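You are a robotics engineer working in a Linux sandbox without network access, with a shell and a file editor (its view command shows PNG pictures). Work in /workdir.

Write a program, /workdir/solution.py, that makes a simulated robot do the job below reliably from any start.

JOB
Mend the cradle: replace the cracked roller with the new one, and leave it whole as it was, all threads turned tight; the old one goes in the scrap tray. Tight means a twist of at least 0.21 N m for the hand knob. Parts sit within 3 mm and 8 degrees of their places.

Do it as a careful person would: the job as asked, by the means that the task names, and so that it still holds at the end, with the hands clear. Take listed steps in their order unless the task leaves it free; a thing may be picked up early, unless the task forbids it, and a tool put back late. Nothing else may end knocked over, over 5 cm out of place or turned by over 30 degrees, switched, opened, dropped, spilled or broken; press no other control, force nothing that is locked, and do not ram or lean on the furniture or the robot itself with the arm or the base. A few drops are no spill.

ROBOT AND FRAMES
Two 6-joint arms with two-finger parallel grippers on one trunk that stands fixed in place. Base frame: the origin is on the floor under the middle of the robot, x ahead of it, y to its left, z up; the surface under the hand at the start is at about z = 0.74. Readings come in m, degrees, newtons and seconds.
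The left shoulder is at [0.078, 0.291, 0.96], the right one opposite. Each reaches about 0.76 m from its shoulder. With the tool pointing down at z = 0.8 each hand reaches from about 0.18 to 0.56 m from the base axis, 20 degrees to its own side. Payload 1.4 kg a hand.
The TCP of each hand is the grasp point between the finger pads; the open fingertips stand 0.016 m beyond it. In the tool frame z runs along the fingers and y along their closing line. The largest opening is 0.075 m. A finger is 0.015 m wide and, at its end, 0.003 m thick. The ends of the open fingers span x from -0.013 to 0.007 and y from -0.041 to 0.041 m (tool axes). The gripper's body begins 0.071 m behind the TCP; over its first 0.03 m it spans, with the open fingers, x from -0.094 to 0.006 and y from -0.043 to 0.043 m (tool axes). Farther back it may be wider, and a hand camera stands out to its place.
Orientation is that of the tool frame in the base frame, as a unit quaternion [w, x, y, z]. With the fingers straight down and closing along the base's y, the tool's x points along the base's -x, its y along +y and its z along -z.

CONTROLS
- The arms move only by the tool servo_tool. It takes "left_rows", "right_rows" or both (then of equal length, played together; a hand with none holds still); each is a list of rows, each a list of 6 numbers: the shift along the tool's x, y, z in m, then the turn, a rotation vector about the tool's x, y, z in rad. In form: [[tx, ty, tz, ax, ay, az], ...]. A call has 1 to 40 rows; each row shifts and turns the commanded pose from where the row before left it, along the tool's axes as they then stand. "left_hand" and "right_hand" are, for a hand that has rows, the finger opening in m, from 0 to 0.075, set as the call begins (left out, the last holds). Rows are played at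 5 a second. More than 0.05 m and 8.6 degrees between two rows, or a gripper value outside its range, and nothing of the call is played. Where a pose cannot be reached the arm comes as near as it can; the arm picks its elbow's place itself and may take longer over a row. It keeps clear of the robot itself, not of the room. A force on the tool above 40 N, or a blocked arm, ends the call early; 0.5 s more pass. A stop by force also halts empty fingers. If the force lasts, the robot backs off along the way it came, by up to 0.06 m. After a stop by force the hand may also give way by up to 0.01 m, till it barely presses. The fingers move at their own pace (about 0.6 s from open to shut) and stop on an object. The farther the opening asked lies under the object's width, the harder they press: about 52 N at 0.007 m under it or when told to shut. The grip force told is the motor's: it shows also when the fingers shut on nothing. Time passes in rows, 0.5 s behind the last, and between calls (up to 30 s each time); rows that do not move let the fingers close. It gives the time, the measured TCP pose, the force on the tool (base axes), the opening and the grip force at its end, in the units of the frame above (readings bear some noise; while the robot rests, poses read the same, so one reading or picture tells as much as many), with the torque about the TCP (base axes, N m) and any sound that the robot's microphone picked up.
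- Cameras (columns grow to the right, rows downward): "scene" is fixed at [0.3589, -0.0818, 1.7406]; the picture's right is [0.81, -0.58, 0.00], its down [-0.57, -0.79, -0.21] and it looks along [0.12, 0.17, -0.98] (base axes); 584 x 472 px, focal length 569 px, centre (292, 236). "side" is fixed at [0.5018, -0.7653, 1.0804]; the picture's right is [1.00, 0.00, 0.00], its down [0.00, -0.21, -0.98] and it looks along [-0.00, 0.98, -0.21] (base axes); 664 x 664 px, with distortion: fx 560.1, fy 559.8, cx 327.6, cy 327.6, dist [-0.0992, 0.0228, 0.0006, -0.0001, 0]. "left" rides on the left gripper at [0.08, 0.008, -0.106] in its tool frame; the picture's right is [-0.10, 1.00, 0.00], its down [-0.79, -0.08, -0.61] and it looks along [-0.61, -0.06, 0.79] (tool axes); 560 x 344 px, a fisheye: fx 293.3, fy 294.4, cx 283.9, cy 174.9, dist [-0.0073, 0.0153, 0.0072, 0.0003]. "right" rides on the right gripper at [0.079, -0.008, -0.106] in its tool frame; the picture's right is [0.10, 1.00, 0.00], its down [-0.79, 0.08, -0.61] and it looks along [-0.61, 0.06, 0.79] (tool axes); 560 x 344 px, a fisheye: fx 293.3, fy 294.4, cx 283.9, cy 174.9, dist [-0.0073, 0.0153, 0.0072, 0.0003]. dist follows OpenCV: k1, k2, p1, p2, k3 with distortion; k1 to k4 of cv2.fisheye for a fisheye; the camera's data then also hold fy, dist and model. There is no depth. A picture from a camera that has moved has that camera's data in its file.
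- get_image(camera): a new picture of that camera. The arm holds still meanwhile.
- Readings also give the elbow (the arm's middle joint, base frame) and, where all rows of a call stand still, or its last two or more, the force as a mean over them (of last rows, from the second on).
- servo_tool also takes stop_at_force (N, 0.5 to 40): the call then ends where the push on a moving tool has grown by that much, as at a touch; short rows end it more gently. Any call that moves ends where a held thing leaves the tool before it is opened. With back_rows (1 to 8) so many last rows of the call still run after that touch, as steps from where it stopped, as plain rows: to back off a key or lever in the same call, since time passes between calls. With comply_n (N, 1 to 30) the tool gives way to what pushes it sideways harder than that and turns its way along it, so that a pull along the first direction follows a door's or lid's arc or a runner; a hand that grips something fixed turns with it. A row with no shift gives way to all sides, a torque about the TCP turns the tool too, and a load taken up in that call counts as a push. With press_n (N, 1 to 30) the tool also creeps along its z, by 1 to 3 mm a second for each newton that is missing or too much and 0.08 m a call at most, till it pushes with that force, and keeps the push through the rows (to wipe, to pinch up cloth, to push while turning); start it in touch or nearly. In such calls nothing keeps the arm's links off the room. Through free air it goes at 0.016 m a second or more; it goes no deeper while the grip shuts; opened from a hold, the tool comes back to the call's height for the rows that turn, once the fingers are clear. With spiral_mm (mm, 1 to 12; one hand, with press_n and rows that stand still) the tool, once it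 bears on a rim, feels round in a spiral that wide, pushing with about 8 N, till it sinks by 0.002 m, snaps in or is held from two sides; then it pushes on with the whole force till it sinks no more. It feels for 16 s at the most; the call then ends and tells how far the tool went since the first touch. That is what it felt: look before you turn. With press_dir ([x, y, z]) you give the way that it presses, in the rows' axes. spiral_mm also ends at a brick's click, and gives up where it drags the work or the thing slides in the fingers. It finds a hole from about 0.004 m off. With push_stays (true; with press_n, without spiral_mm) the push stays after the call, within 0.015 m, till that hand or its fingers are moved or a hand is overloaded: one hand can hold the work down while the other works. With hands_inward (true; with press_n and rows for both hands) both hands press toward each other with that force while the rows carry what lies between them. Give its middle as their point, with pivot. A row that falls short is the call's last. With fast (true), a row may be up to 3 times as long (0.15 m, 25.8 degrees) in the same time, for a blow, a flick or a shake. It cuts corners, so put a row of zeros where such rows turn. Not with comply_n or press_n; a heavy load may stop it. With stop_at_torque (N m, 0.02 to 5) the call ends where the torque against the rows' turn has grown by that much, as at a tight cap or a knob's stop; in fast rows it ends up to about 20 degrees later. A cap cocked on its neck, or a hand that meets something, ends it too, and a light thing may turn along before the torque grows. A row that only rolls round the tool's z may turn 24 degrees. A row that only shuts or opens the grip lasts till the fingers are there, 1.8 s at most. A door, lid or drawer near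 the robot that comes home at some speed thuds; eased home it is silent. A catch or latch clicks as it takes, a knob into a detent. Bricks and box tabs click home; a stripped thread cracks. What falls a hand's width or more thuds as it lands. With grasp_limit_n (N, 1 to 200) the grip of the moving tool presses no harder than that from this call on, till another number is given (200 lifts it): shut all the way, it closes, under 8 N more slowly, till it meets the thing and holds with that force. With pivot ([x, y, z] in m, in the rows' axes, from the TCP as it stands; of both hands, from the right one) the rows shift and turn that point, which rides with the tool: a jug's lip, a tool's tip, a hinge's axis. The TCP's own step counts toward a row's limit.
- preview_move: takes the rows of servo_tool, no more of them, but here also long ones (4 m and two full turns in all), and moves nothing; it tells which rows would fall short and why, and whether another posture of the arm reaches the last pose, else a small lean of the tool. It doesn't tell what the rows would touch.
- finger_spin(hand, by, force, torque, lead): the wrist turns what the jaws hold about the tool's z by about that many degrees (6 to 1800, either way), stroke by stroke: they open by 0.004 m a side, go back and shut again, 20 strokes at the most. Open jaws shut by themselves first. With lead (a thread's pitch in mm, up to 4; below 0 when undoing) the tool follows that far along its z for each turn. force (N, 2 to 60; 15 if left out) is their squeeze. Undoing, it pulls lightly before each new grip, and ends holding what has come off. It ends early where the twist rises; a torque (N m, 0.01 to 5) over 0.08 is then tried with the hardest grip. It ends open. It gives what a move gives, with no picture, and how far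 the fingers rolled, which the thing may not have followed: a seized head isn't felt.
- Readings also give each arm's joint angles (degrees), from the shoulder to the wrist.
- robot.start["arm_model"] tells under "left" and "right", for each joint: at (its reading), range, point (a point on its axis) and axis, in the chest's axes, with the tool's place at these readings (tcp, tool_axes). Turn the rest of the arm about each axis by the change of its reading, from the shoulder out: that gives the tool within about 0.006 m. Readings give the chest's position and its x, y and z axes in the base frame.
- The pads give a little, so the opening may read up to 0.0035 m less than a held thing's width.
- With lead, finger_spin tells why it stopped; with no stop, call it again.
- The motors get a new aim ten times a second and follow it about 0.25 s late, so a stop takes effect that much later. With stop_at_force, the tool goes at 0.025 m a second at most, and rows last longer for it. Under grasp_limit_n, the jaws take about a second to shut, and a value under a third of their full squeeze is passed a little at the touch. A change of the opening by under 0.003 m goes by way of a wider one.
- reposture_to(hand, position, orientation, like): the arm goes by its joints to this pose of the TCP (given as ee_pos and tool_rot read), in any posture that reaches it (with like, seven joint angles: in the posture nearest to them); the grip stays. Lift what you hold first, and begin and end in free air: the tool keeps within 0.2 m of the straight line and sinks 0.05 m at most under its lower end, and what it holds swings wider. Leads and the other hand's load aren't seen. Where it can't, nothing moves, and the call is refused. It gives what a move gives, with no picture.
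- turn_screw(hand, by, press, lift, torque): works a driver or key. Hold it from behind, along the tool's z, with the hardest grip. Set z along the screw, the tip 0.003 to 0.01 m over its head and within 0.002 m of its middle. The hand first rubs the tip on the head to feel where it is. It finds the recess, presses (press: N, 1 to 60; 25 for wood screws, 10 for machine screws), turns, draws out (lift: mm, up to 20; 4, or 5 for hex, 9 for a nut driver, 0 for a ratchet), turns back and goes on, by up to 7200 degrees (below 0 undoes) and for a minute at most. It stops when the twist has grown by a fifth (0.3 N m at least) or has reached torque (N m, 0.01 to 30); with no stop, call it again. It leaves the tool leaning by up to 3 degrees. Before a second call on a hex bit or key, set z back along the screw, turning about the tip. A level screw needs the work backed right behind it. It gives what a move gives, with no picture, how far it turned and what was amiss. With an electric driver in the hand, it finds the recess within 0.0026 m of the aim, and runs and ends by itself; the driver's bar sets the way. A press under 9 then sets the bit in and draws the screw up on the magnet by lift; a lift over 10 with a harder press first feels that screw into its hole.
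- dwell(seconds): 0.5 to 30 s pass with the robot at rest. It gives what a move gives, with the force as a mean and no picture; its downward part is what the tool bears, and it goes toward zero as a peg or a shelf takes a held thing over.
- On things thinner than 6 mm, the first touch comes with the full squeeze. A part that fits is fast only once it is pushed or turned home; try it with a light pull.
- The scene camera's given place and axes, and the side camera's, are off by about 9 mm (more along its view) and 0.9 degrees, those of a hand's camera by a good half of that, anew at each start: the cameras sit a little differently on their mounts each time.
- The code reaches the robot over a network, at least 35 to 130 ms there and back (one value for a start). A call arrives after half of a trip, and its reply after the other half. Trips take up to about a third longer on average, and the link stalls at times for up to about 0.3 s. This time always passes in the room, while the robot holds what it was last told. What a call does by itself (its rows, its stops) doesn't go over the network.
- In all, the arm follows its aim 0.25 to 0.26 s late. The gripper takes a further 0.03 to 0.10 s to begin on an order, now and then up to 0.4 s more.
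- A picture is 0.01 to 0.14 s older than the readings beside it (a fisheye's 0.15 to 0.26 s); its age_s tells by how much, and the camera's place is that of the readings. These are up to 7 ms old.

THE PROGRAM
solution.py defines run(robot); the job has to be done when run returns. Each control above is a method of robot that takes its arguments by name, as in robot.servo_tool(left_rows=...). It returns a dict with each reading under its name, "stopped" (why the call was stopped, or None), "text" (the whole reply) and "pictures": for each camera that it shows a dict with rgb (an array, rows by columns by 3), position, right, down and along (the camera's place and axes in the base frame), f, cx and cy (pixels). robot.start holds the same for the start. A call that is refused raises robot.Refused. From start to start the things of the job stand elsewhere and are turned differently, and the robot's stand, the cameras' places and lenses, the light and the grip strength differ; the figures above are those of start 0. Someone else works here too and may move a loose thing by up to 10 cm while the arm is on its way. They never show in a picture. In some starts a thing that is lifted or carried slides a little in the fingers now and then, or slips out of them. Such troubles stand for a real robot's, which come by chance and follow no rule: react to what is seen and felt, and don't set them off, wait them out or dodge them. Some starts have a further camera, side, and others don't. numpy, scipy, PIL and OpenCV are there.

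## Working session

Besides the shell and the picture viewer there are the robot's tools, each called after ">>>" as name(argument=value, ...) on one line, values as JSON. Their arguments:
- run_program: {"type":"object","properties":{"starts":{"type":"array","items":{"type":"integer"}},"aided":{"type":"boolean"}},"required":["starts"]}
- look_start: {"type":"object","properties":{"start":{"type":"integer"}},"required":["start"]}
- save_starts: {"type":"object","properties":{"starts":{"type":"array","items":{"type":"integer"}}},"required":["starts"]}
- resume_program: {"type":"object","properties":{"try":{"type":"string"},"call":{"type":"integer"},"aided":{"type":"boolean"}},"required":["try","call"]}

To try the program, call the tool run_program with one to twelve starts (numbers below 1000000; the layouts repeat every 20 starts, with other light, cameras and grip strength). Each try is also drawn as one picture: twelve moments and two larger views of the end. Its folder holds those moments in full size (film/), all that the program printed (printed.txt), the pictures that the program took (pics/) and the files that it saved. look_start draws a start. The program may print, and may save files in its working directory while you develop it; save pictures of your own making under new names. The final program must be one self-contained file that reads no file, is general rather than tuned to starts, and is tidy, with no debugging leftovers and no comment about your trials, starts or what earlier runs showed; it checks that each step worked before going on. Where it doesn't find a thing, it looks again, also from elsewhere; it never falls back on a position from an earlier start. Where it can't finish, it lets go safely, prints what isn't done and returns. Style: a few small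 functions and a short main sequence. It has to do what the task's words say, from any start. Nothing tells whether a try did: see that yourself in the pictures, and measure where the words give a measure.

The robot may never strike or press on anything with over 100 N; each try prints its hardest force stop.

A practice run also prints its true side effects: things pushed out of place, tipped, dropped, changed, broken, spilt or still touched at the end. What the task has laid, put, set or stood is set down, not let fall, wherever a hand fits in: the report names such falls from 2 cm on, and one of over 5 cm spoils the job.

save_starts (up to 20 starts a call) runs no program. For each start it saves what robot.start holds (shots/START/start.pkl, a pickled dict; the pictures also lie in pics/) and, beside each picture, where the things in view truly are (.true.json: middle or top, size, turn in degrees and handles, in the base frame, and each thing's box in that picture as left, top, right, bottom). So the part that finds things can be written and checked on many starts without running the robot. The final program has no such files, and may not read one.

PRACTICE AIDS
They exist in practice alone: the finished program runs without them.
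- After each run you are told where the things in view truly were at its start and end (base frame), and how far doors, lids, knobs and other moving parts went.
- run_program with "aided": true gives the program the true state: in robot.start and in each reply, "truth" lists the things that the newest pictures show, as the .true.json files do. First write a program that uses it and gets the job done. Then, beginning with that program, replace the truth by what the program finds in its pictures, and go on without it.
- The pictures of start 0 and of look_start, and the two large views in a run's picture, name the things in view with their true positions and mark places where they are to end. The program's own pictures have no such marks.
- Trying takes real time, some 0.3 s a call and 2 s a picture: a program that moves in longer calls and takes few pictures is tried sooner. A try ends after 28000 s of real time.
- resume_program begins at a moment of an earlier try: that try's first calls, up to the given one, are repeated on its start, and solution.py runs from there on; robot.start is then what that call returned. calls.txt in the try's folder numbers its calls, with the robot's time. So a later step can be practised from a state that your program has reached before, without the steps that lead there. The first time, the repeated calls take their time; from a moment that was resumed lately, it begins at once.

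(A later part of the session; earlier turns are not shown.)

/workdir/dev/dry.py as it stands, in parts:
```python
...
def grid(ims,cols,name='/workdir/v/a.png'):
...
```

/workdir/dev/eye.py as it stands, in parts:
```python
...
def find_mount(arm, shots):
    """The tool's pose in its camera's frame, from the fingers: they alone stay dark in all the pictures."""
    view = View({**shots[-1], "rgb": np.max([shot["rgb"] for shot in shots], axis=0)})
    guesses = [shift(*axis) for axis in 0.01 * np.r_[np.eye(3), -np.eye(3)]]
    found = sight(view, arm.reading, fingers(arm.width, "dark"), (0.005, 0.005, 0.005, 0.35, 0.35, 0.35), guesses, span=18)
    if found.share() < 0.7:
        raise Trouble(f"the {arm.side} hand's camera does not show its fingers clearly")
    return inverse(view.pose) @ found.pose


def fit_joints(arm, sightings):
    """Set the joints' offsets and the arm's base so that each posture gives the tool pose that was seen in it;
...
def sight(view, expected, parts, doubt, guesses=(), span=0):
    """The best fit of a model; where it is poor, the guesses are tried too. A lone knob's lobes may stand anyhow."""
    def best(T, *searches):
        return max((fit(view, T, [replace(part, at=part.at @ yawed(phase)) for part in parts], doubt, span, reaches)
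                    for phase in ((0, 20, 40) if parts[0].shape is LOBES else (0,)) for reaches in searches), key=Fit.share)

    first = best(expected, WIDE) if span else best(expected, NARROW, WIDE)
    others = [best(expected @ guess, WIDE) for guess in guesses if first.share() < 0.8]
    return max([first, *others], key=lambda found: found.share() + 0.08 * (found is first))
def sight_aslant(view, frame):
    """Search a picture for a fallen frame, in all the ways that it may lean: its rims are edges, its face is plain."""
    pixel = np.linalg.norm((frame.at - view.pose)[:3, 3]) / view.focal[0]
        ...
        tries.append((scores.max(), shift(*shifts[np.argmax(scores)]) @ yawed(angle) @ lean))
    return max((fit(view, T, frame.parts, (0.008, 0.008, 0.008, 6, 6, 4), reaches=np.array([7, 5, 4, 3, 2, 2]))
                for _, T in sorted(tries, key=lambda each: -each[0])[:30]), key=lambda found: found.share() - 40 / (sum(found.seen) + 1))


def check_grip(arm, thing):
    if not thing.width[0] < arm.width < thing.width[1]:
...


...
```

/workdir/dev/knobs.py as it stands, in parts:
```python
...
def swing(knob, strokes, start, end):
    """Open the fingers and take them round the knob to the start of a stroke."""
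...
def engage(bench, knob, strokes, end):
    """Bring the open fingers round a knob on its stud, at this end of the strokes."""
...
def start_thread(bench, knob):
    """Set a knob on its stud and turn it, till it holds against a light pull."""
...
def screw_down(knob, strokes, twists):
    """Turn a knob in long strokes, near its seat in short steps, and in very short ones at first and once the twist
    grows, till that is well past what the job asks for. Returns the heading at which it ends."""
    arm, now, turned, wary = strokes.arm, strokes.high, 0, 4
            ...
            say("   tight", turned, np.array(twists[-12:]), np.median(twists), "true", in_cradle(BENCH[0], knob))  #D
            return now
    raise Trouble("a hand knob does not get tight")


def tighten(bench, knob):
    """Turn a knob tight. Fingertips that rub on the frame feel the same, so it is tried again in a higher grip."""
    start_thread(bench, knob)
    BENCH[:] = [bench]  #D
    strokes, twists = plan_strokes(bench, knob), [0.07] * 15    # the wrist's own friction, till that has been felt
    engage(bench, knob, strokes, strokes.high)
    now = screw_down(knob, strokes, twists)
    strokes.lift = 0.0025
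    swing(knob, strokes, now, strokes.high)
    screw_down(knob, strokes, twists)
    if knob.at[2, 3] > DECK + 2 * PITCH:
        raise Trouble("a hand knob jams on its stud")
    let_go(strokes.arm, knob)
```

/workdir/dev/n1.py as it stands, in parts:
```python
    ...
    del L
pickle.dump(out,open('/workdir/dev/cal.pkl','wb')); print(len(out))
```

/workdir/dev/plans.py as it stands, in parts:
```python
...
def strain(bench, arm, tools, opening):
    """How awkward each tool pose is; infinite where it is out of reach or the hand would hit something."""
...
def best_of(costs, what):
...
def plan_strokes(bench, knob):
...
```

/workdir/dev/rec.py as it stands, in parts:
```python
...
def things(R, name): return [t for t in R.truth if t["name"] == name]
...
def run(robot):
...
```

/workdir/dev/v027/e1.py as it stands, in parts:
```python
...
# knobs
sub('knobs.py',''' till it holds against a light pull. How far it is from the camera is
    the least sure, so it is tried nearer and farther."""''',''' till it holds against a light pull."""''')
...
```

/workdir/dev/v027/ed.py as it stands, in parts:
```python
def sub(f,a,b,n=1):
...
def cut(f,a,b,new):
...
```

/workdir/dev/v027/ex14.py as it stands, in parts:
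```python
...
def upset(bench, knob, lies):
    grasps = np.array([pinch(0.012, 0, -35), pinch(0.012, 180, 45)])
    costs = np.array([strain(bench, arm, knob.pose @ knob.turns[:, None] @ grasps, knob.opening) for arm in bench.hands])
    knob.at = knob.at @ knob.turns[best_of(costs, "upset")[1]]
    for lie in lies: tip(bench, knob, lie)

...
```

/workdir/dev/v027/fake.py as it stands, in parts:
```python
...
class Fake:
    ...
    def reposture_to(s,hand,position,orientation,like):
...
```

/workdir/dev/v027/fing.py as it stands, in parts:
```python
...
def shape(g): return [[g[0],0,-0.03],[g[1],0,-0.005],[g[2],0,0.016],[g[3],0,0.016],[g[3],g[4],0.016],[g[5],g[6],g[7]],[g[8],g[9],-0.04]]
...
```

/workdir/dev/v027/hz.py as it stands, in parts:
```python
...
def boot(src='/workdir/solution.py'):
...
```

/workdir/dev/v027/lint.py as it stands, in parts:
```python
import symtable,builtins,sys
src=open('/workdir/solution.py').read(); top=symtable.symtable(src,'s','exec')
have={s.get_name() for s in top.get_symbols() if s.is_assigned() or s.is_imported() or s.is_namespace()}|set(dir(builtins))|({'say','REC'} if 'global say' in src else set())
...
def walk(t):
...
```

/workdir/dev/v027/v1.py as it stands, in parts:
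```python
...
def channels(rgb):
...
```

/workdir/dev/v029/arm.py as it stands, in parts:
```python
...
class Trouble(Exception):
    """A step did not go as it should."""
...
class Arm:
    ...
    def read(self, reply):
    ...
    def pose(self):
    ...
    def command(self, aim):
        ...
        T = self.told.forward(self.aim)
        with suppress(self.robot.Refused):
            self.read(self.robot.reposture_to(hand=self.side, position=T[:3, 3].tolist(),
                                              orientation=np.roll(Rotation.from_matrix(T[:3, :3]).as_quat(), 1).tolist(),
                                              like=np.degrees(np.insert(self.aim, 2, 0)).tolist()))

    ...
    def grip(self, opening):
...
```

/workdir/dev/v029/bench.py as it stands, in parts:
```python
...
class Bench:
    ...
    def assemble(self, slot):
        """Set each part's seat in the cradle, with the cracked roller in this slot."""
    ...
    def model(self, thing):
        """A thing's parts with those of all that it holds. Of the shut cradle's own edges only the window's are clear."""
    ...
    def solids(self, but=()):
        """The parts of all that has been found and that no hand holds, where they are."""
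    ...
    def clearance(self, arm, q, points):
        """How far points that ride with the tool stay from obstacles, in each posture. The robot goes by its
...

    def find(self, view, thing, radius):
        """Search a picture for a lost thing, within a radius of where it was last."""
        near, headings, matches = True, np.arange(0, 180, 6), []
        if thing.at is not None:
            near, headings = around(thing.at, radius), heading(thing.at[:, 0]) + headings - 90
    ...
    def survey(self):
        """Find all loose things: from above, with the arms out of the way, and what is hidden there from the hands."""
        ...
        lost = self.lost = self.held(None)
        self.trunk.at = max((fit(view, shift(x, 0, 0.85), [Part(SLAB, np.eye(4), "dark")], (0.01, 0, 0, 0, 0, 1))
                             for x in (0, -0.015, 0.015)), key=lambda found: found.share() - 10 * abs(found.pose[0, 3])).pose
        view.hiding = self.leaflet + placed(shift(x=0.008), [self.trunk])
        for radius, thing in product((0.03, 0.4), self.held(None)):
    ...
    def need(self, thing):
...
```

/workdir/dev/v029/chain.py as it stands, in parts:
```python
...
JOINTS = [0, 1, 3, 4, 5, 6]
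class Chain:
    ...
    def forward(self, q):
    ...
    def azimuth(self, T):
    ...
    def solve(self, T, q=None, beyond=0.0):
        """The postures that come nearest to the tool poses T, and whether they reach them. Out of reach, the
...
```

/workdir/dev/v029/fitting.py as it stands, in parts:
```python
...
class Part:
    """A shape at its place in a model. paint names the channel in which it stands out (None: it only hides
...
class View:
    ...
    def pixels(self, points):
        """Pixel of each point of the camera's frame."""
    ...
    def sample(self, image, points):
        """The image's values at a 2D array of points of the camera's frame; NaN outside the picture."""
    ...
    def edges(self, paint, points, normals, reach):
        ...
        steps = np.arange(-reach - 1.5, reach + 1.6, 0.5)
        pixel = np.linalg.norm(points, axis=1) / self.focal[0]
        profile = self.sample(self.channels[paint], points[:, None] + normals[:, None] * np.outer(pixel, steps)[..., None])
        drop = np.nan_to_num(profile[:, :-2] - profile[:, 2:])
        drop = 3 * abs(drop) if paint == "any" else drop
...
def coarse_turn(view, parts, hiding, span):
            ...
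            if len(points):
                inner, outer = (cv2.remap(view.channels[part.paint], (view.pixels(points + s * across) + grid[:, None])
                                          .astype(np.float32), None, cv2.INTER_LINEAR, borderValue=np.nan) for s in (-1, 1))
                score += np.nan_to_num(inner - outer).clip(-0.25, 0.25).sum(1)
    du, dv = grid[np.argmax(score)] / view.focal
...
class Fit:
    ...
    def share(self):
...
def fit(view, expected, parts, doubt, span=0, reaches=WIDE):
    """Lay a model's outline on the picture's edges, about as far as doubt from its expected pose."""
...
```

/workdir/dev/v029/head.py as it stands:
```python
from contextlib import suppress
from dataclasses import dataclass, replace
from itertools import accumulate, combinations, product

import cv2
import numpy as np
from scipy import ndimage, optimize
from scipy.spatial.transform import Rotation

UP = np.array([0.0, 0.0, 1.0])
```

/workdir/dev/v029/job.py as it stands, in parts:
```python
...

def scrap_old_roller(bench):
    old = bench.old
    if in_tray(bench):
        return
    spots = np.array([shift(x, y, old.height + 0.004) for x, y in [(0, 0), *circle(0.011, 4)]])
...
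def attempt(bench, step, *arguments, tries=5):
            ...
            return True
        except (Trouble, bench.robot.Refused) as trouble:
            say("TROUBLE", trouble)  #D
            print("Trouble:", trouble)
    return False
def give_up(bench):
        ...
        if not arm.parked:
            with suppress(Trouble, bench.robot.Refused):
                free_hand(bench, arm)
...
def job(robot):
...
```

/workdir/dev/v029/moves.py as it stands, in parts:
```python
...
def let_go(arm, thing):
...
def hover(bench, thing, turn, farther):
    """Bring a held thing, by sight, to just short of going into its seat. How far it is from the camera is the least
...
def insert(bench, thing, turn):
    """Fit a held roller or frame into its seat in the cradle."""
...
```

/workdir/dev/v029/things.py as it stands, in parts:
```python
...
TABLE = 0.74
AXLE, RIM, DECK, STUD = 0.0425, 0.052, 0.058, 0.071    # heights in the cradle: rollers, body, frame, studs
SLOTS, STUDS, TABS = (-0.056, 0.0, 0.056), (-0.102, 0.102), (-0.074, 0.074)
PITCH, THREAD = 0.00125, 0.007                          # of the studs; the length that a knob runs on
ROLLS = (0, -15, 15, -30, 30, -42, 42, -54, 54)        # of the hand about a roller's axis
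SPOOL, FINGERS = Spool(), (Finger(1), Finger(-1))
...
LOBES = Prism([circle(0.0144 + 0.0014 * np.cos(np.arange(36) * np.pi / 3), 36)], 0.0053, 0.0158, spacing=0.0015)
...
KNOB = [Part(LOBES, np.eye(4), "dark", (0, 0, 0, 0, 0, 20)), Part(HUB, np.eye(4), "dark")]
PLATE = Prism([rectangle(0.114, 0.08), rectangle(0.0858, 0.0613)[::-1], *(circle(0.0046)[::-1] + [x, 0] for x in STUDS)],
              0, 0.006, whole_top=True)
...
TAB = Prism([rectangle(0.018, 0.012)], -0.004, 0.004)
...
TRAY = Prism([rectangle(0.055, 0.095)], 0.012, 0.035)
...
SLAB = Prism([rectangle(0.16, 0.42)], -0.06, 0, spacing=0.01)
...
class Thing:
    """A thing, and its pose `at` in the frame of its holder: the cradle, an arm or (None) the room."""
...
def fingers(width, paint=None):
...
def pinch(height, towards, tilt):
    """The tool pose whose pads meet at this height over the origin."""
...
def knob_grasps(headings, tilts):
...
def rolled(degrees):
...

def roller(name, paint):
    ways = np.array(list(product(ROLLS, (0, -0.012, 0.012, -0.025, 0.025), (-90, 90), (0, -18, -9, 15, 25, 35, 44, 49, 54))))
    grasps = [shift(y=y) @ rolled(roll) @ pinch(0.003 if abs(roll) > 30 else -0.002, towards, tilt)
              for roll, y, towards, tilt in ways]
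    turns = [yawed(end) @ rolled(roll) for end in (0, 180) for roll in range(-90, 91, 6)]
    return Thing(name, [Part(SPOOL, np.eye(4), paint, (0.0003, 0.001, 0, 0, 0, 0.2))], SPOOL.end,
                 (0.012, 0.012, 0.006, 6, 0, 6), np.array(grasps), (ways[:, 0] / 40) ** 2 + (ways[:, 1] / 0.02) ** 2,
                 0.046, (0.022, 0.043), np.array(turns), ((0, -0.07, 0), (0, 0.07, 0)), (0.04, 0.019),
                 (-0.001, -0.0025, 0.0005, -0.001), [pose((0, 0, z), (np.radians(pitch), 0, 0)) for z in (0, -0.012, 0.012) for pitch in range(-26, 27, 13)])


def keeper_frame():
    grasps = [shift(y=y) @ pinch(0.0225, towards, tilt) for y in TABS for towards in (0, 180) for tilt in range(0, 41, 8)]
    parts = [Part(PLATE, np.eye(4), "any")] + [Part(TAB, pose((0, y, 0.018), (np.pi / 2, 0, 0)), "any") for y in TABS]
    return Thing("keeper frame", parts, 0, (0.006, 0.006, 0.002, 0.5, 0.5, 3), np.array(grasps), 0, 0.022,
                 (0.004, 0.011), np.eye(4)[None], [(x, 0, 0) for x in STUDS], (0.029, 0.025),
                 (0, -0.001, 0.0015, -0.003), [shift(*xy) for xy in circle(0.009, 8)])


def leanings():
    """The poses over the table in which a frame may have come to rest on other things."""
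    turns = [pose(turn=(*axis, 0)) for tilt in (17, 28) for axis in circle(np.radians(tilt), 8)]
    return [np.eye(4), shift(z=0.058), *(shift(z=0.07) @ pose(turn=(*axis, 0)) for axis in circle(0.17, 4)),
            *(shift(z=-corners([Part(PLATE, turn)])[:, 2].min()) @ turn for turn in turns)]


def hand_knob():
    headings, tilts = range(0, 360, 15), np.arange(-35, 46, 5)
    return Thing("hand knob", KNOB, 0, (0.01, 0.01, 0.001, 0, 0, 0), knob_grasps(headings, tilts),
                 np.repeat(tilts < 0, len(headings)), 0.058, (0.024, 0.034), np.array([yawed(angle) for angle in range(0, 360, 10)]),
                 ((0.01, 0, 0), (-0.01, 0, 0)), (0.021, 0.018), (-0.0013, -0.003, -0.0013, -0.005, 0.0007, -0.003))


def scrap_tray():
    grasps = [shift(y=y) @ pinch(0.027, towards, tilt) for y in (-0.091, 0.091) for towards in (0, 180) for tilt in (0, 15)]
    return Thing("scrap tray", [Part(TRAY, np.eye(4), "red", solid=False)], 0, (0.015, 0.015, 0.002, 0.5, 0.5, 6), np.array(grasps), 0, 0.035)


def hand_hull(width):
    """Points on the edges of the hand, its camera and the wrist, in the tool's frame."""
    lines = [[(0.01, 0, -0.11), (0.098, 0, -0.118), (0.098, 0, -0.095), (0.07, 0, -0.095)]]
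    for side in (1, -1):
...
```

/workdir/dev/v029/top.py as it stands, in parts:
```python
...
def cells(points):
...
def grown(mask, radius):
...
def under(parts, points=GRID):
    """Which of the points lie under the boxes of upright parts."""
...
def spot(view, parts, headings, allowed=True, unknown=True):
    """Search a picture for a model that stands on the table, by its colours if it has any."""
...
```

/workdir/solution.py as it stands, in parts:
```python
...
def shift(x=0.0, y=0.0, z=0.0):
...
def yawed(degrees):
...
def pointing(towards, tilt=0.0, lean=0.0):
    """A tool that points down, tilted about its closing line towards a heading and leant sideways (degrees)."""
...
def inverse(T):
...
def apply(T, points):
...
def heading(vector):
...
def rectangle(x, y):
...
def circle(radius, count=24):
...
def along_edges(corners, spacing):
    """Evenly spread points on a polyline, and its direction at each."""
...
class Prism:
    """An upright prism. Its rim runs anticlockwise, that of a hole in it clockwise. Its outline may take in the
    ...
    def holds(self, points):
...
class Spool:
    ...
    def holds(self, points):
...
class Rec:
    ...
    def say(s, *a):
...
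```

```bash
cd /workdir/dev && mkdir -p v030 && cp head.py geo.py chain.py arm.py shapes.py fitting.py things.py top.py eye.py bench.py plans.py moves.py knobs.py job.py rec.py v030/ && cat > /tmp/e.py <<'E'
import sys; sys.path.insert(0,'/workdir/dev')
from ed import *
sub('knobs.py','Returns the heading at which it ends."""','Returns the heading at its end and the turn."""')
sub('knobs.py','''            return now
''','''            return now, turned
''')
cut('knobs.py','def tighten(',None,'''def tighten(bench, knob):
    """Turn a knob tight. Fingertips that rub on the frame feel the same, so the twist has to come back at once in a
    new, higher grip."""
    start_thread(bench, knob)
    BENCH[:] = [bench]  #D
    strokes, twists = plan_strokes(bench, knob), [0.07] * 15    # the wrist's own friction, till that has been felt
    engage(bench, knob, strokes, strokes.high)
    for _ in range(8):
        now, turned = screw_down(knob, strokes, twists)
        if knob.at[2, 3] > DECK + 2 * PITCH:
            raise Trouble("a hand knob jams on its stud")
        if strokes.lift and turned <= 12:
            return let_go(strokes.arm, knob)
        strokes.lift = 0.0025
        swing(knob, strokes, now, strokes.high)
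    raise Trouble("a hand knob does not stay tight")
''')
E
python /tmp/e.py && cat lint.py && cat > final.sh <<'E'
#!/bin/bash
# the final file: no dev lines
cd /workdir/dev
cat head.py geo.py chain.py arm.py shapes.py fitting.py things.py top.py eye.py bench.py plans.py moves.py knobs.py job.py | grep -v '  #D$' | sed -e 's/^def job(robot)/def run(robot)/' > /tmp/f.py
python - <<'P'
import re
s=open('/tmp/f.py').read()
s=re.sub(r'\n+(# -{20,})',r'\n\n\n\1',s)
open('/workdir/solution.py','w').write(s)
P
python lint.py u
E
chmod +x final.sh && ./final.sh; wc /workdir/solution.py; grep -n "say\|#D\|REC\|shot(\|err(\|versus\|in_cradle" /workdir/solution.py; python -m pyflakes /workdir/solution.py 2>&1 | head; awk 'length>120' /workdir/solution.py | wc -l;  awk 'length>130' /workdir/solution.py | wc -l
```

```text
import symtable,builtins,sys
src=open('/workdir/solution.py').read(); top=symtable.symtable(src,'s','exec')
have={s.get_name() for s in top.get_symbols() if s.is_assigned() or s.is_imported() or s.is_namespace()}|set(dir(builtins))|({'say','REC'} if 'global say' in src else set())
used=set()
def walk(t):
    for s in t.get_symbols():
        if s.is_global() and s.is_referenced():
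            used.add(s.get_name())
            if s.get_name() not in have: print('undefined',s.get_name(),'in',t.get_name())
    for c in t.get_children(): walk(c)
walk(top)
if len(sys.argv)>1: print('unused',sorted(n for n in have-used-set(dir(builtins))))
unused ['run']
 1742 10655 86742 /workdir/solution.py
python3.13: No module named pyflakes
37
7
```

```bash
cd /workdir/dev && wc -l head.py geo.py chain.py arm.py shapes.py fitting.py things.py top.py eye.py bench.py plans.py moves.py knobs.py job.py | tr '\n' ' '; echo; cat > lint2.py <<'E'
import ast
src=open('/workdir/solution.py').read(); t=ast.parse(src)
attrs={n.attr for n in ast.walk(t) if isinstance(n,ast.Attribute) and isinstance(n.ctx,ast.Load)}
for f in ast.walk(t):
    if isinstance(f,ast.FunctionDef):
        st={n.id for n in ast.walk(f) if isinstance(n,ast.Name) and isinstance(n.ctx,ast.Store)}|{a.arg for a in f.args.args}
        ld={n.id for n in ast.walk(f) if isinstance(n,ast.Name) and isinstance(n.ctx,ast.Load)}
        u=st-ld-{'_','self'}
        if u: print('unused local',f.name,u)
        n=f.end_lineno-f.lineno+1
        if n>24: print('long',f.name,n)
    if isinstance(f,ast.ClassDef):
        for m in f.body:
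            if isinstance(m,ast.FunctionDef) and not m.name.startswith('__') and m.name not in attrs: print('unused method',f.name,m.name)
print('stored only',{n.attr for n in ast.walk(t) if isinstance(n,ast.Attribute) and isinstance(n.ctx,ast.Store)}-attrs)
E
python lint2.py; awk 'length>122 {print NR": "$0}' /workdir/solution.py; grep -n "#" /workdir/solution.py | grep -v -- "-----" | sed -e 's/:.*#/: #/'
```

```text
   10 head.py    48 geo.py    61 chain.py   194 arm.py   117 shapes.py   163 fitting.py   140 things.py    91 top.py    91 eye.py   147 bench.py   116 plans.py   277 moves.py   159 knobs.py   165 job.py  1779 total 
long fit 36
long calibrate 27
long survey 26
stored only set()
116:                 step = np.linalg.solve(rates @ np.swapaxes(rates, -1, -2) + 2e-6 * np.eye(6), rates @ miss[..., None])[..., 0]
493:         profile = self.sample(self.channels[paint], points[:, None] + normals[:, None] * np.outer(pixel, steps)[..., None])
528:                                           .astype(np.float32), None, cv2.INTER_LINEAR, borderValue=np.nan) for s in (-1, 1))
667:     ways = np.array(list(product(ROLLS, (0, -0.012, 0.012, -0.025, 0.025), (-90, 90), (0, -18, -9, 15, 25, 35, 44, 49, 54))))
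674:                  (-0.001, -0.0025, 0.0005, -0.001), [pose((0, 0, z), (np.radians(pitch), 0, 0)) for z in (0, -0.012, 0.012) for pitch in range(-26, 27, 13)])
695:                  np.repeat(tilts < 0, len(headings)), 0.058, (0.024, 0.034), np.array([yawed(angle) for angle in range(0, 360, 10)]),
700:     grasps = [shift(y=y) @ pinch(0.027, towards, tilt) for y in (-0.091, 0.091) for towards in (0, 180) for tilt in (0, 15)]
701:     return Thing("scrap tray", [Part(TRAY, np.eye(4), "red", solid=False)], 0, (0.015, 0.015, 0.002, 0.5, 0.5, 6), np.array(grasps), 0, 0.035)
847:     found = sight(view, arm.reading, fingers(arm.width, "dark"), (0.005, 0.005, 0.005, 0.35, 0.35, 0.35), guesses, span=18)
871:                     for phase in ((0, 20, 40) if parts[0].shape is LOBES else (0,)) for reaches in searches), key=Fit.share)
882:     rims = np.array([along_edges(np.pad(rectangle(*half)[[0, 1, 2, 3, 0]] / half, ((0, 0), (0, 1))), 0.3)[0] * [*half, 0] + 0.006 * UP
890:                 for _, T in sorted(tries, key=lambda each: -each[0])[:30]), key=lambda found: found.share() - 40 / (sum(found.seen) + 1))
974:         """Where a lost thing may lie: its height, the cells for its middle, and the cells that show nothing else like it."""
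975:         unknown = ~grown(under(self.solids(self.lost + [self.frame, self.tray] + [self.old] * (thing is self.tray))), 0.006)
987:             self.assemble(max(range(3), key=lambda slot: self.assemble(slot) or spot(view, self.model(thing), headings)[0][0]))
990:             discount = (thing in self.knobs) * (0.35 if height > 0 or radius > 0.1 else -0.12)  # many a dark spot is like a knob
991:             for score, place in spot(view, model, headings[:1] if thing in self.knobs else headings, near & allowed, unknown)[:4]:
1010:                              for x in (0, -0.015, 0.015)), key=lambda found: found.share() - 10 * abs(found.pose[0, 3])).pose
1063:     near = (tilt < 66) & (np.linalg.norm(tools[..., :3, 3] - 0.17 * tools[..., :3, 2] - arm.true.points[0], axis=-1) < 0.62)
1110:     centres = centres[np.min([np.linalg.norm(centres - arm.true.points[0], axis=1) for arm in bench.hands], axis=0) < 0.76]
1116:     costs = (np.maximum(0, 0.035 - gaps) / 0.018) ** 2 + np.linalg.norm(places[:, :3, 3] - thing.pose[:3, 3], axis=1) / 0.2
1165:     worst = [ndimage.maximum_filter1d(costs, span // 5 + 1, mode="constant", cval=np.inf) + extra for span, extra in spans.items()]
1220:     tools = np.array([target @ pointing(arm.true.azimuth(target), tilt + extra, lean) @ yawed(yaw * share) @ shift(z=-back)
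1358:     costs = costs[:, None] + sum(strain(bench, thing.holder, places @ grasp, thing.opening) for grasp in (inverse(thing.at), *later))
1375:     costs = costs + np.min([cost + strain(bench, arm, places @ grasp, thing.opening) for cost, arm, grasp in ways], axis=0)
1480:     hand, tool = best_of(np.array([strain(bench, arm, tools, knob.opening) for arm in bench.hands]), "look at the hand knob")
1558:         now, turned, knob.at = now - step, turned + step, shift(z=max(-PITCH * step / 360, DECK - knob.at[2, 3])) @ knob.at
72: # short of the straight elbow
124: # how far a moving joint trails its own reading
252: # open fingers keep to their planes
313: # A shape has a bounding box, tells which points it holds, and gives its outline as seen from an eye:
314: # points on it, with the outward direction square to the line of sight.
431: # how many pixels off an edge is looked for, round by round
545: # of the model
546: # with their places in the model as found
547: # for each part, the share of its visible outline that lies on an edge
548: # for each part, the number of visible outline points
595: # heights in the cradle: rollers, body, frame, studs
597: # of the studs; the length that a knob runs on
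598: # of the hand about a roller's axis
613: # what the robot keeps its hands out of
622: # of its origin, when it lies on the table
623: # how far from its expected pose a hand's camera may find it
624: # tool poses in its frame, and how awkward each is
626: # of the fingers round it, and on it
628: # the turns that leave it the same
629: # the points that go into the cradle, and their heights over their seats
630: # when it is clear of the cradle, and just short of going in
631: # how much farther from the hand's camera it is aimed at its seat, try by try
632: # other poses to try where it does not fit a picture
635: # since it was last seen to stand right
990: # many a dark spot is like a knob
1021: # how it leans shows only from close by
1535: # it stands on the stud's tip, and may drop as it turns to and fro
1570: # the wrist's own friction, till that has been felt
```

```bash
cd /workdir/dev && cp /workdir/solution.py /tmp/before.py && awk 'length>120 && length<=122 {print NR": "$0}' /workdir/solution.py
```

```text
71:         self.rest, self.limits = np.radians(model["at"])[JOINTS], np.radians(model["range"])[JOINTS].T + [[0.07], [-0.07]]
215:                                               orientation=np.roll(Rotation.from_matrix(T[:3, :3]).as_quat(), 1).tolist(),
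604: PLATE = Prism([rectangle(0.114, 0.08), rectangle(0.0858, 0.0613)[::-1], *(circle(0.0046)[::-1] + [x, 0] for x in STUDS)],
678:     grasps = [shift(y=y) @ pinch(0.0225, towards, tilt) for y in TABS for towards in (0, 180) for tilt in range(0, 41, 8)]
779:     """For each heading, the allowed place where parts best match the maps of their paints: (score, pose), best first."""
955:         """A thing's parts with those of all that it holds. Of the shut cradle's own edges only the window's are clear."""
1200:             gap = min(bench.clearance(arm, q, hull).min(), apply(arm.true.forward(q), hull)[..., 2].min() - TABLE, margin)
1250:         worst = fit_joints(arm, min(combinations(sightings, len(sightings) - 1), key=lambda some: fit_joints(arm, some)))
1495:     grasps, turns = np.array([pinch(0.012, 0, -35), pinch(0.012, 180, 45)]), knob.turns if lie == 180 else knob.turns[:1]
1532:         hover(bench, knob, yawed(start + 90 - heading(bench.cradle.at[:, 0]) - heading(inverse(knob.at)[:, 1])), farther)
```

```bash
cd /workdir/dev && cat > /tmp/e.py <<'E'
import sys,os; sys.path.insert(0,'/workdir/dev'); os.chdir('/workdir/dev')
from ed import *
sub('head.py','from contextlib','''"""Mend the roller cradle: knobs and frame off, the cracked roller into the scrap tray, the new one in, all back on.

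The things are found by laying models of them on the pictures: first from above, then from the hand that works on
them. The job itself, step by step, is at the end of the file.
"""
from contextlib''')
sub('chain.py','''        self.rest, self.limits = np.radians(model["at"])[JOINTS], np.radians(model["range"])[JOINTS].T + [[0.07], [-0.07]]
''','''        self.rest = np.radians(model["at"])[JOINTS]
        self.limits = np.radians(model["range"])[JOINTS].T + [[0.07], [-0.07]]
''')
sub('chain.py','''                step = np.linalg.solve(rates @ np.swapaxes(rates, -1, -2) + 2e-6 * np.eye(6), rates @ miss[..., None])[..., 0]
''','''                square = rates @ np.swapaxes(rates, -1, -2) + 2e-6 * np.eye(6)
                step = np.linalg.solve(square, rates @ miss[..., None])[..., 0]
''')
sub('arm.py','''        with suppress(self.robot.Refused):
            self.read(self.robot.reposture_to(hand=self.side, position=T[:3, 3].tolist(),
                                              orientation=np.roll(Rotation.from_matrix(T[:3, :3]).as_quat(), 1).tolist(),
''','''        turn = np.roll(Rotation.from_matrix(T[:3, :3]).as_quat(), 1)
        with suppress(self.robot.Refused):
            self.read(self.robot.reposture_to(hand=self.side, position=T[:3, 3].tolist(), orientation=turn.tolist(),
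''')
sub('fitting.py','''        pixel = np.linalg.norm(points, axis=1) / self.focal[0]
        profile = self.sample(self.channels[paint], points[:, None] + normals[:, None] * np.outer(pixel, steps)[..., None])
''','''        offsets = np.outer(np.linalg.norm(points, axis=1) / self.focal[0], steps)
        profile = self.sample(self.channels[paint], points[:, None] + normals[:, None] * offsets[..., None])
''')
sub('fitting.py','''                inner, outer = (cv2.remap(view.channels[part.paint], (view.pixels(points + s * across) + grid[:, None])
                                          .astype(np.float32), None, cv2.INTER_LINEAR, borderValue=np.nan) for s in (-1, 1))
''','''                sides = [(view.pixels(points + s * across) + grid[:, None]).astype(np.float32) for s in (-1, 1)]
                inner, outer = (cv2.remap(view.channels[part.paint], uv, None, cv2.INTER_LINEAR, borderValue=np.nan)
                                for uv in sides)
''')
sub('things.py','''PLATE = Prism([rectangle(0.114, 0.08), rectangle(0.0858, 0.0613)[::-1], *(circle(0.0046)[::-1] + [x, 0] for x in STUDS)],
              0, 0.006, whole_top=True)''','''PLATE = Prism([rectangle(0.114, 0.08), rectangle(0.0858, 0.0613)[::-1],
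               *(circle(0.0046)[::-1] + [x, 0] for x in STUDS)], 0, 0.006, whole_top=True)''')
cut('things.py','def roller(','def leanings','''def roller(name, paint):
    tilts = (0, -18, -9, 15, 25, 35, 44, 49, 54)
    ways = np.array(list(product(ROLLS, (0, -0.012, 0.012, -0.025, 0.025), (-90, 90), tilts)))
    grasps = [shift(y=y) @ rolled(roll) @ pinch(0.003 if abs(roll) > 30 else -0.002, towards, tilt)
              for roll, y, towards, tilt in ways]
    turns = [yawed(end) @ rolled(roll) for end in (0, 180) for roll in range(-90, 91, 6)]
    guesses = [pose((0, 0, z), (np.radians(pitch), 0, 0)) for z in (0, -0.012, 0.012) for pitch in range(-26, 27, 13)]
    return Thing(name, [Part(SPOOL, np.eye(4), paint, (0.0003, 0.001, 0, 0, 0, 0.2))], height=SPOOL.end,
                 doubt=(0.012, 0.012, 0.006, 6, 0, 6), grasps=np.array(grasps),
                 awkward=(ways[:, 0] / 40) ** 2 + (ways[:, 1] / 0.02) ** 2, opening=0.046, width=(0.022, 0.043),
                 turns=np.array(turns), feet=((0, -0.07, 0), (0, 0.07, 0)), heights=(0.04, 0.019),
                 aims=(-0.001, -0.0025, 0.0005, -0.001), guesses=guesses)


def keeper_frame():
    grasps = [shift(y=y) @ pinch(0.0225, towards, tilt) for y, towards, tilt in product(TABS, (0, 180), range(0, 41, 8))]
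    parts = [Part(PLATE, np.eye(4), "any")] + [Part(TAB, pose((0, y, 0.018), (np.pi / 2, 0, 0)), "any") for y in TABS]
    return Thing("keeper frame", parts, height=0, doubt=(0.006, 0.006, 0.002, 0.5, 0.5, 3), grasps=np.array(grasps),
                 opening=0.022, width=(0.004, 0.011), turns=np.eye(4)[None], feet=[(x, 0, 0) for x in STUDS],
                 heights=(0.029, 0.025), aims=(0, -0.001, 0.0015, -0.003),
                 guesses=[shift(*xy) for xy in circle(0.009, 8)])


''')
sub('things.py','''    grasps = [shift(y=y) @ pinch(0.0225, towards, tilt) for y, towards, tilt in product(TABS, (0, 180), range(0, 41, 8))]
''','''    grasps = [shift(y=y) @ pinch(0.0225, *way) for y in TABS for way in product((0, 180), range(0, 41, 8))]
''')
cut('things.py','def hand_knob(','def hand_hull','''def hand_knob():
    headings, tilts = range(0, 360, 15), np.arange(-35, 46, 5)
    return Thing("hand knob", KNOB, height=0, doubt=(0.01, 0.01, 0.001, 0, 0, 0), grasps=knob_grasps(headings, tilts),
                 awkward=np.repeat(tilts < 0, len(headings)), opening=0.058, width=(0.024, 0.034),
                 turns=np.array([yawed(angle) for angle in range(0, 360, 10)]), feet=((0.01, 0, 0), (-0.01, 0, 0)),
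                 heights=(0.021, 0.018), aims=(-0.0013, -0.003, -0.0013, -0.005, 0.0007, -0.003))


def scrap_tray():
    grasps = [shift(y=y) @ pinch(0.027, *way) for y in (-0.091, 0.091) for way in product((0, 180), (0, 15))]
    return Thing("scrap tray", [Part(TRAY, np.eye(4), "red", solid=False)], height=0,
                 doubt=(0.015, 0.015, 0.002, 0.5, 0.5, 6), grasps=np.array(grasps), opening=0.035)


''')
sub('top.py','''"""For each heading, the allowed place where parts best match the maps of their paints: (score, pose), best first."""''','''"""For each heading, the allowed place where parts best match their paints' maps: (score, pose), best first."""''')
sub('eye.py','''    guesses = [shift(*axis) for axis in 0.01 * np.r_[np.eye(3), -np.eye(3)]]
    found = sight(view, arm.reading, fingers(arm.width, "dark"), (0.005, 0.005, 0.005, 0.35, 0.35, 0.35), guesses, span=18)
''','''    doubt, guesses = (0.005, 0.005, 0.005, 0.35, 0.35, 0.35), [shift(*v) for v in 0.01 * np.r_[np.eye(3), -np.eye(3)]]
    found = sight(view, arm.reading, fingers(arm.width, "dark"), doubt, guesses, span=18)
''')
sub('eye.py','''    def best(T, *searches):
        return max((fit(view, T, [replace(part, at=part.at @ yawed(phase)) for part in parts], doubt, span, reaches)
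                    for phase in ((0, 20, 40) if parts[0].shape is LOBES else (0,)) for reaches in searches), key=Fit.share)

''','''    def best(T, *searches):
        return max((fit(view, T, [replace(part, at=part.at @ yawed(phase)) for part in parts], doubt, span, reaches)
                    for phase in phases for reaches in searches), key=Fit.share)

    phases = (0, 20, 40) if parts[0].shape is LOBES else (0,)
''')
sub('eye.py','''    rims = np.array([along_edges(np.pad(rectangle(*half)[[0, 1, 2, 3, 0]] / half, ((0, 0), (0, 1))), 0.3)[0] * [*half, 0] + 0.006 * UP
                     for half in ((0.114, 0.08), (0.1, 0.0707), (0.0858, 0.0613))])
''','''    square = along_edges(np.pad(rectangle(1.0, 1.0)[[0, 1, 2, 3, 0]], ((0, 0), (0, 1))), 0.3)[0]
    rims = np.array([square * [*half, 0] + 0.006 * UP for half in ((0.114, 0.08), (0.1, 0.0707), (0.0858, 0.0613))])
''')
sub('eye.py','''    return max((fit(view, T, frame.parts, (0.008, 0.008, 0.008, 6, 6, 4), reaches=np.array([7, 5, 4, 3, 2, 2]))
                for _, T in sorted(tries, key=lambda each: -each[0])[:30]), key=lambda found: found.share() - 40 / (sum(found.seen) + 1))
''','''    fits = [fit(view, T, frame.parts, (0.008, 0.008, 0.008, 6, 6, 4), reaches=(7, 5, 4, 3, 2, 2))
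            for _, T in sorted(tries, key=lambda each: -each[0])[:30]]
    return max(fits, key=lambda found: found.share() - 40 / (sum(found.seen) + 1))
''')
sub('bench.py','''"""A thing's parts with those of all that it holds. Of the shut cradle's own edges only the window's are clear."""''','''"""A thing's parts and those of all it holds. Of the shut cradle's own edges only the window's are clear."""''')
sub('bench.py','''        """Where a lost thing may lie: its height, the cells for its middle, and the cells that show nothing else like it."""
        unknown = ~grown(under(self.solids(self.lost + [self.frame, self.tray] + [self.old] * (thing is self.tray))), 0.006)
''','''        """Where a lost thing may lie: its height, the cells for its middle, and those with nothing else like it."""
        others = self.solids(but=self.lost + [self.frame, self.tray] + [self.old] * (thing is self.tray))
        unknown = ~grown(under(others), 0.006)
''')
sub('bench.py','''    def find(self, view, thing, radius):
        """Search a picture for a lost thing, within a radius of where it was last."""
        near, headings, matches = True, np.arange(0, 180, 6), []
''','''    def find_slot(self, view, headings):
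        """See in which slot the cracked roller lies."""
        scores = []
        for slot in range(len(SLOTS)):
            self.assemble(slot)
            scores.append(spot(view, self.model(self.cradle), headings)[0][0])
        self.assemble(np.argmax(scores))

    def find(self, view, thing, radius):
        """Search a picture for a lost thing, within a radius of where it was last. Many a dark spot is like a knob."""
        near, headings, matches, is_knob = True, np.arange(0, 180, 6), [], thing in self.knobs
''')
sub('bench.py','''            self.assemble(max(range(3), key=lambda slot: self.assemble(slot) or spot(view, self.model(thing), headings)[0][0]))
''','''            self.find_slot(view, headings)
''')
sub('bench.py','''            discount = (thing in self.knobs) * (0.35 if height > 0 or radius > 0.1 else -0.12)  # many a dark spot is like a knob
            for score, place in spot(view, model, headings[:1] if thing in self.knobs else headings, near & allowed, unknown)[:4]:
''','''            discount = is_knob * (0.35 if height > 0 or radius > 0.1 else -0.12)
            for score, place in spot(view, model, headings[:1] if is_knob else headings, near & allowed, unknown)[:4]:
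''')
sub('bench.py','''        self.trunk.at = max((fit(view, shift(x, 0, 0.85), [Part(SLAB, np.eye(4), "dark")], (0.01, 0, 0, 0, 0, 1))
                             for x in (0, -0.015, 0.015)), key=lambda found: found.share() - 10 * abs(found.pose[0, 3])).pose
''','''        self.trunk.at = find_trunk(view)
''')
sub('eye.py','def check_grip(','''def find_trunk(view):
    """Where the scene camera shows the slab on the robot's trunk."""
    fits = [fit(view, shift(x, 0, 0.85), [Part(SLAB, np.eye(4), "dark")], (0.01, 0, 0, 0, 0, 1))
            for x in (0, -0.015, 0.015)]
    return max(fits, key=lambda found: found.share() - 10 * abs(found.pose[0, 3])).pose


def check_grip(''')
sub('plans.py','''    near = (tilt < 66) & (np.linalg.norm(tools[..., :3, 3] - 0.17 * tools[..., :3, 2] - arm.true.points[0], axis=-1) < 0.62)
''','''    wrists = tools[..., :3, 3] - 0.17 * tools[..., :3, 2]
    near = (tilt < 66) & (np.linalg.norm(wrists - arm.true.points[0], axis=-1) < 0.62)
''')
sub('plans.py','''    centres = centres[np.min([np.linalg.norm(centres - arm.true.points[0], axis=1) for arm in bench.hands], axis=0) < 0.76]
''','''    reach = np.min([np.linalg.norm(centres - arm.true.points[0], axis=1) for arm in bench.hands], axis=0)
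    centres = centres[reach < 0.76]
''')
sub('plans.py','''    costs = (np.maximum(0, 0.035 - gaps) / 0.018) ** 2 + np.linalg.norm(places[:, :3, 3] - thing.pose[:3, 3], axis=1) / 0.2
    return places, costs + bench.unseen[cells(places[:, :3, 3])]
''','''    ways = np.linalg.norm(places[:, :3, 3] - thing.pose[:3, 3], axis=1)
    return places, (np.maximum(0, 0.035 - gaps) / 0.018) ** 2 + ways / 0.2 + bench.unseen[cells(places[:, :3, 3])]
''')
sub('plans.py','''    worst = [ndimage.maximum_filter1d(costs, span // 5 + 1, mode="constant", cval=np.inf) + extra for span, extra in spans.items()]
''','''    worst = [ndimage.maximum_filter1d(costs, span // 5 + 1, mode="constant", cval=np.inf) + extra
             for span, extra in spans.items()]
''')
sub('moves.py','''            gap = min(bench.clearance(arm, q, hull).min(), apply(arm.true.forward(q), hull)[..., 2].min() - TABLE, margin)
''','''            lowest = apply(arm.true.forward(q), hull)[..., 2].min()
            gap = min(bench.clearance(arm, q, hull).min(), lowest - TABLE, margin)
''')
sub('moves.py','''    tools = np.array([target @ pointing(arm.true.azimuth(target), tilt + extra, lean) @ yawed(yaw * share) @ shift(z=-back)
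''','''    towards = arm.true.azimuth(target)
    tools = np.array([target @ pointing(towards, tilt + extra, lean) @ yawed(yaw * share) @ shift(z=-back)
''')
sub('moves.py','''        worst = fit_joints(arm, min(combinations(sightings, len(sightings) - 1), key=lambda some: fit_joints(arm, some)))
''','''        all_but_one = combinations(sightings, len(sightings) - 1)
        worst = fit_joints(arm, min(all_but_one, key=lambda some: fit_joints(arm, some)))
''')
sub('moves.py','''    costs = costs[:, None] + sum(strain(bench, thing.holder, places @ grasp, thing.opening) for grasp in (inverse(thing.at), *later))
''','''    costs = costs[:, None] + sum(strain(bench, thing.holder, places @ grasp, thing.opening)
                                 for grasp in (inverse(thing.at), *later))
''')
sub('moves.py','''    costs = costs + np.min([cost + strain(bench, arm, places @ grasp, thing.opening) for cost, arm, grasp in ways], axis=0)
''','''    costs += np.min([cost + strain(bench, arm, places @ grasp, thing.opening) for cost, arm, grasp in ways], axis=0)
''')
sub('knobs.py','''    hand, tool = best_of(np.array([strain(bench, arm, tools, knob.opening) for arm in bench.hands]), "look at the hand knob")
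''','''    costs = [strain(bench, arm, tools, knob.opening) for arm in bench.hands]
    hand, tool = best_of(np.array(costs), "look at the hand knob")
''')
sub('knobs.py','''    grasps, turns = np.array([pinch(0.012, 0, -35), pinch(0.012, 180, 45)]), knob.turns if lie == 180 else knob.turns[:1]
''','''    grasps = np.array([pinch(0.012, 0, -35), pinch(0.012, 180, 45)])
    turns = knob.turns if lie == 180 else knob.turns[:1]
''')
sub('knobs.py','''        hover(bench, knob, yawed(start + 90 - heading(bench.cradle.at[:, 0]) - heading(inverse(knob.at)[:, 1])), farther)
''','''        turn = start + 90 - heading(bench.cradle.at[:, 0]) - heading(inverse(knob.at)[:, 1])
        hover(bench, knob, yawed(turn), farther)
''')
sub('knobs.py','''        now, turned, knob.at = now - step, turned + step, shift(z=max(-PITCH * step / 360, DECK - knob.at[2, 3])) @ knob.at
''','''        knob.at = shift(z=max(-PITCH * step / 360, DECK - knob.at[2, 3])) @ knob.at
        now, turned = now - step, turned + step
''')
sub('job.py','''        scrap_old_roller(bench)
        bench.survey()
''','''        scrap_old_roller(bench)
        bench.survey()
    bench.need(bench.cradle)
''')
sub('job.py','except (Trouble, bench.robot.Refused) as trouble:','except Exception as trouble:')
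sub('job.py','            say("TROUBLE", trouble)  #D\n','            say("TROUBLE", trouble, "" if isinstance(trouble, Trouble) else __import__("traceback").format_exc())  #D\n')
sub('job.py','with suppress(Trouble, bench.robot.Refused):','with suppress(Exception):',0)
E
python /tmp/e.py && ./final.sh && python lint2.py && awk 'length>120 {print NR": "$0}' /workdir/solution.py; cat dry.py | head -50; cat alld.sh
```

```text
unused ['run']
long fit 36
long calibrate 28
long survey 25
stored only set()
# planner dry run: real scene picture, kinematic arms, no hand looks
import sys,time,os
exec(open('/workdir/dev/fake.py').read().split("if __name__")[0])
def grid(ims,cols,name='/workdir/v/a.png'):
    while len(ims)%cols: ims.append(ims[0]*0)
    cv2.imwrite(name,np.vstack([np.hstack(ims[i:i+cols]) for i in range(0,len(ims),cols)]))
_sv=Bench.survey
Bench.survey=lambda b:_sv(b) if b.cradle.at is None else None
Bench.look=lambda *a,**k:None
calibrate=lambda b,a:True
check_grip=lambda *a:None
Arm.settle=lambda s,d:s.follow(s.line(shift(z=-.012)@s.pose))
Arm.land=lambda s,T,*a,**k:s.follow(s.line(T))
Arm.pull=lambda a,h=0:bool(sys._getframe(1).f_code.co_name=='unscrew')
tighten=lambda b,k:None
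outlook=lambda *a:None
def insert(b,t,turn,*a):
    hover(b,t,turn,0); t.holder.land(b.seat(t)@turn@inverse(t.at))
def attempt(b,step,*a):
    global B; B=b; say('STEP',step.__name__); step(b,*a)
    for t in b.held(None):
        cv2.polylines(IM(),[np.array(cells(apply(t.at,corners(t.parts[:1])[:5]))).T[:,::-1].astype(np.int32)],True,(0,0,255),1)
    return True
def IM():
    global im
    if im is None:
        v=View(F.start['pictures']['scene']); im=np.nan_to_num(v.sample(F.start['pictures']['scene']['rgb'].astype(np.float32),apply(inverse(v.pose),GRID+TABLE*UP)))[...,::-1].astype(np.uint8).copy()
        im[B.bare]=im[B.bare]*[1,1,.6]
        for p in B.leaflet: cv2.polylines(im,[np.array(cells(apply(p.at,[[-.24,0,0],[.24,0,0],[.24,.3,0],[-.24,.3,0]]))).T[:,::-1].astype(np.int32)],True,(255,0,0),1)
    return im
os.makedirs(f'/tmp/dry{os.getpid()}',exist_ok=True); os.chdir(f'/tmp/dry{os.getpid()}'); ims=[]
for i in map(int,sys.argv[2:]):
    F=Fake(i); im=None
    t=time.time(); run(F); N=open('notes.txt').read().split('\n')
    if sys.argv[1]=='v': print('\n'.join(N))
    else: print(i,'%.0fs'%(time.time()-t),*[x for x in N if 'Trouble' in x or 'Error' in x][-1:],' '.join(x.split('] ')[1].strip().replace('plan ','').replace('the ','').replace('strokes','S').replace('hand knob','K').replace('keeper frame','F').replace('to its place','').replace('roller','R')+';' for x in N if any(k in x for k in(' plan ','strokes ','direct')) and '] ' in x))
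    ims.append(cv2.putText(IM()[::-1,::-1][20:260,60:420].copy(),str(i),(3,14),0,.5,(0,0,255),1))
grid(ims,5 if len(ims)>12 else 4,os.environ.get('OUT','/workdir/v/a.png'))
#!/bin/bash
# dry-run all collected starts, two at a time
cd /workdir/dev; A=$(ls pk | sed 's/.pkl//' | sort -n)
export OMP_NUM_THREADS=1 OPENBLAS_NUM_THREADS=1
OUT=/workdir/v/d1.png python dry.py s $(echo "$A" | awk 'NR%2') > /tmp/d1.txt 2>&1 &
OUT=/workdir/v/d2.png python dry.py s $(echo "$A" | awk '!(NR%2)') > /tmp/d2.txt 2>&1; wait
cat /tmp/d1.txt /tmp/d2.txt | grep -E '^[0-9]+ [0-9]+s' | sort -n > /tmp/d.txt
python - <<'P'
import re
o=[]
for l in open('/tmp/d.txt'):
    n=int(l.split()[0])
    if 'Trouble' in l or 'Error' in l: print(n,'FAIL',l.split('s ',1)[1][:60].strip(),'|',l.strip()[-50:])
    else:
        c=[(float(m.group(2)),m.group(1).strip()) for m in re.finditer(r'([A-Za-z][A-Za-z ]+?) (\d+\.\d);',l) if not m.group(1).strip().startswith(('S ','direct'))]
        o.append((n%20,n,max(c)))
print('; '.join(f'{n}: {c[0]} {c[1]}' for _,n,c in sorted(o) if c[0]>4))
P
```

```bash
cd /workdir/dev && cp /workdir/solution.py /tmp/final.py && (cd v030 && cat head.py geo.py chain.py arm.py shapes.py fitting.py things.py top.py eye.py bench.py plans.py moves.py knobs.py job.py rec.py > /workdir/solution.py) && export OMP_NUM_THREADS=1 && python dry.py v 0 3 4 6 12 > /tmp/a.txt 2>&1; ./mk.sh; python dry.py v 0 3 4 6 12 > /tmp/b.txt 2>&1; wc -l /tmp/a.txt /tmp/b.txt; diff /tmp/a.txt /tmp/b.txt | head; grep -c "mended" /tmp/b.txt; grep -i "error\|trouble" /tmp/b.txt | head -5
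cat > n7.py <<'E'
from hz import *
import numpy as np,dataclasses
a=boot('/tmp/before.py'); b=boot('/tmp/final.py')
for f,args in (('roller',('x','green')),('keeper_frame',()),('hand_knob',()),('scrap_tray',())):
    A,B=getattr(a,f)(*args),getattr(b,f)(*args)
    for k in vars(A):
        x,y=getattr(A,k),getattr(B,k)
        if k=='parts': same=all(np.array_equal(p.at,q.at) and (p.paint,p.play,p.solid)==(q.paint,q.play,q.solid) and np.array_equal(p.shape.box,q.shape.box) for p,q in zip(x,y))
        else: same=np.array_equal(x,y)
        if not same: print(f,k,x,y)
print('things compared')
E
python n7.py
```

```text
  589 /tmp/a.txt
  589 /tmp/b.txt
 1178 total
4
FileNotFoundError: [Errno 2] No such file or directory: '/workdir/dev/pk/12.pkl'
things compared
```

```bash
cd /workdir/dev && ./final.sh && cmp /workdir/solution.py /tmp/final.py && cp /workdir/solution.py /workdir/dev/final_a.py; tail -12 /workdir/runs/030_start138/calls.txt | cut -c1-200; grep -n "open(\|pickle\|truth" /workdir/solution.py
```

```text
unused ['run']
935 1645.4 s dwell
936 1647.5 s servo_tool
937 1649.9 s servo_tool
938 1651.1 s servo_tool
939 1652.1 s servo_tool
940 1652.9 s servo_tool
941 1654.2 s servo_tool
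942 1655.6 s servo_tool
943 1656.4 s reposture_to
944 1662.9 s servo_tool
945 1663.8 s reposture_to
946 1663.9 s get_image
```

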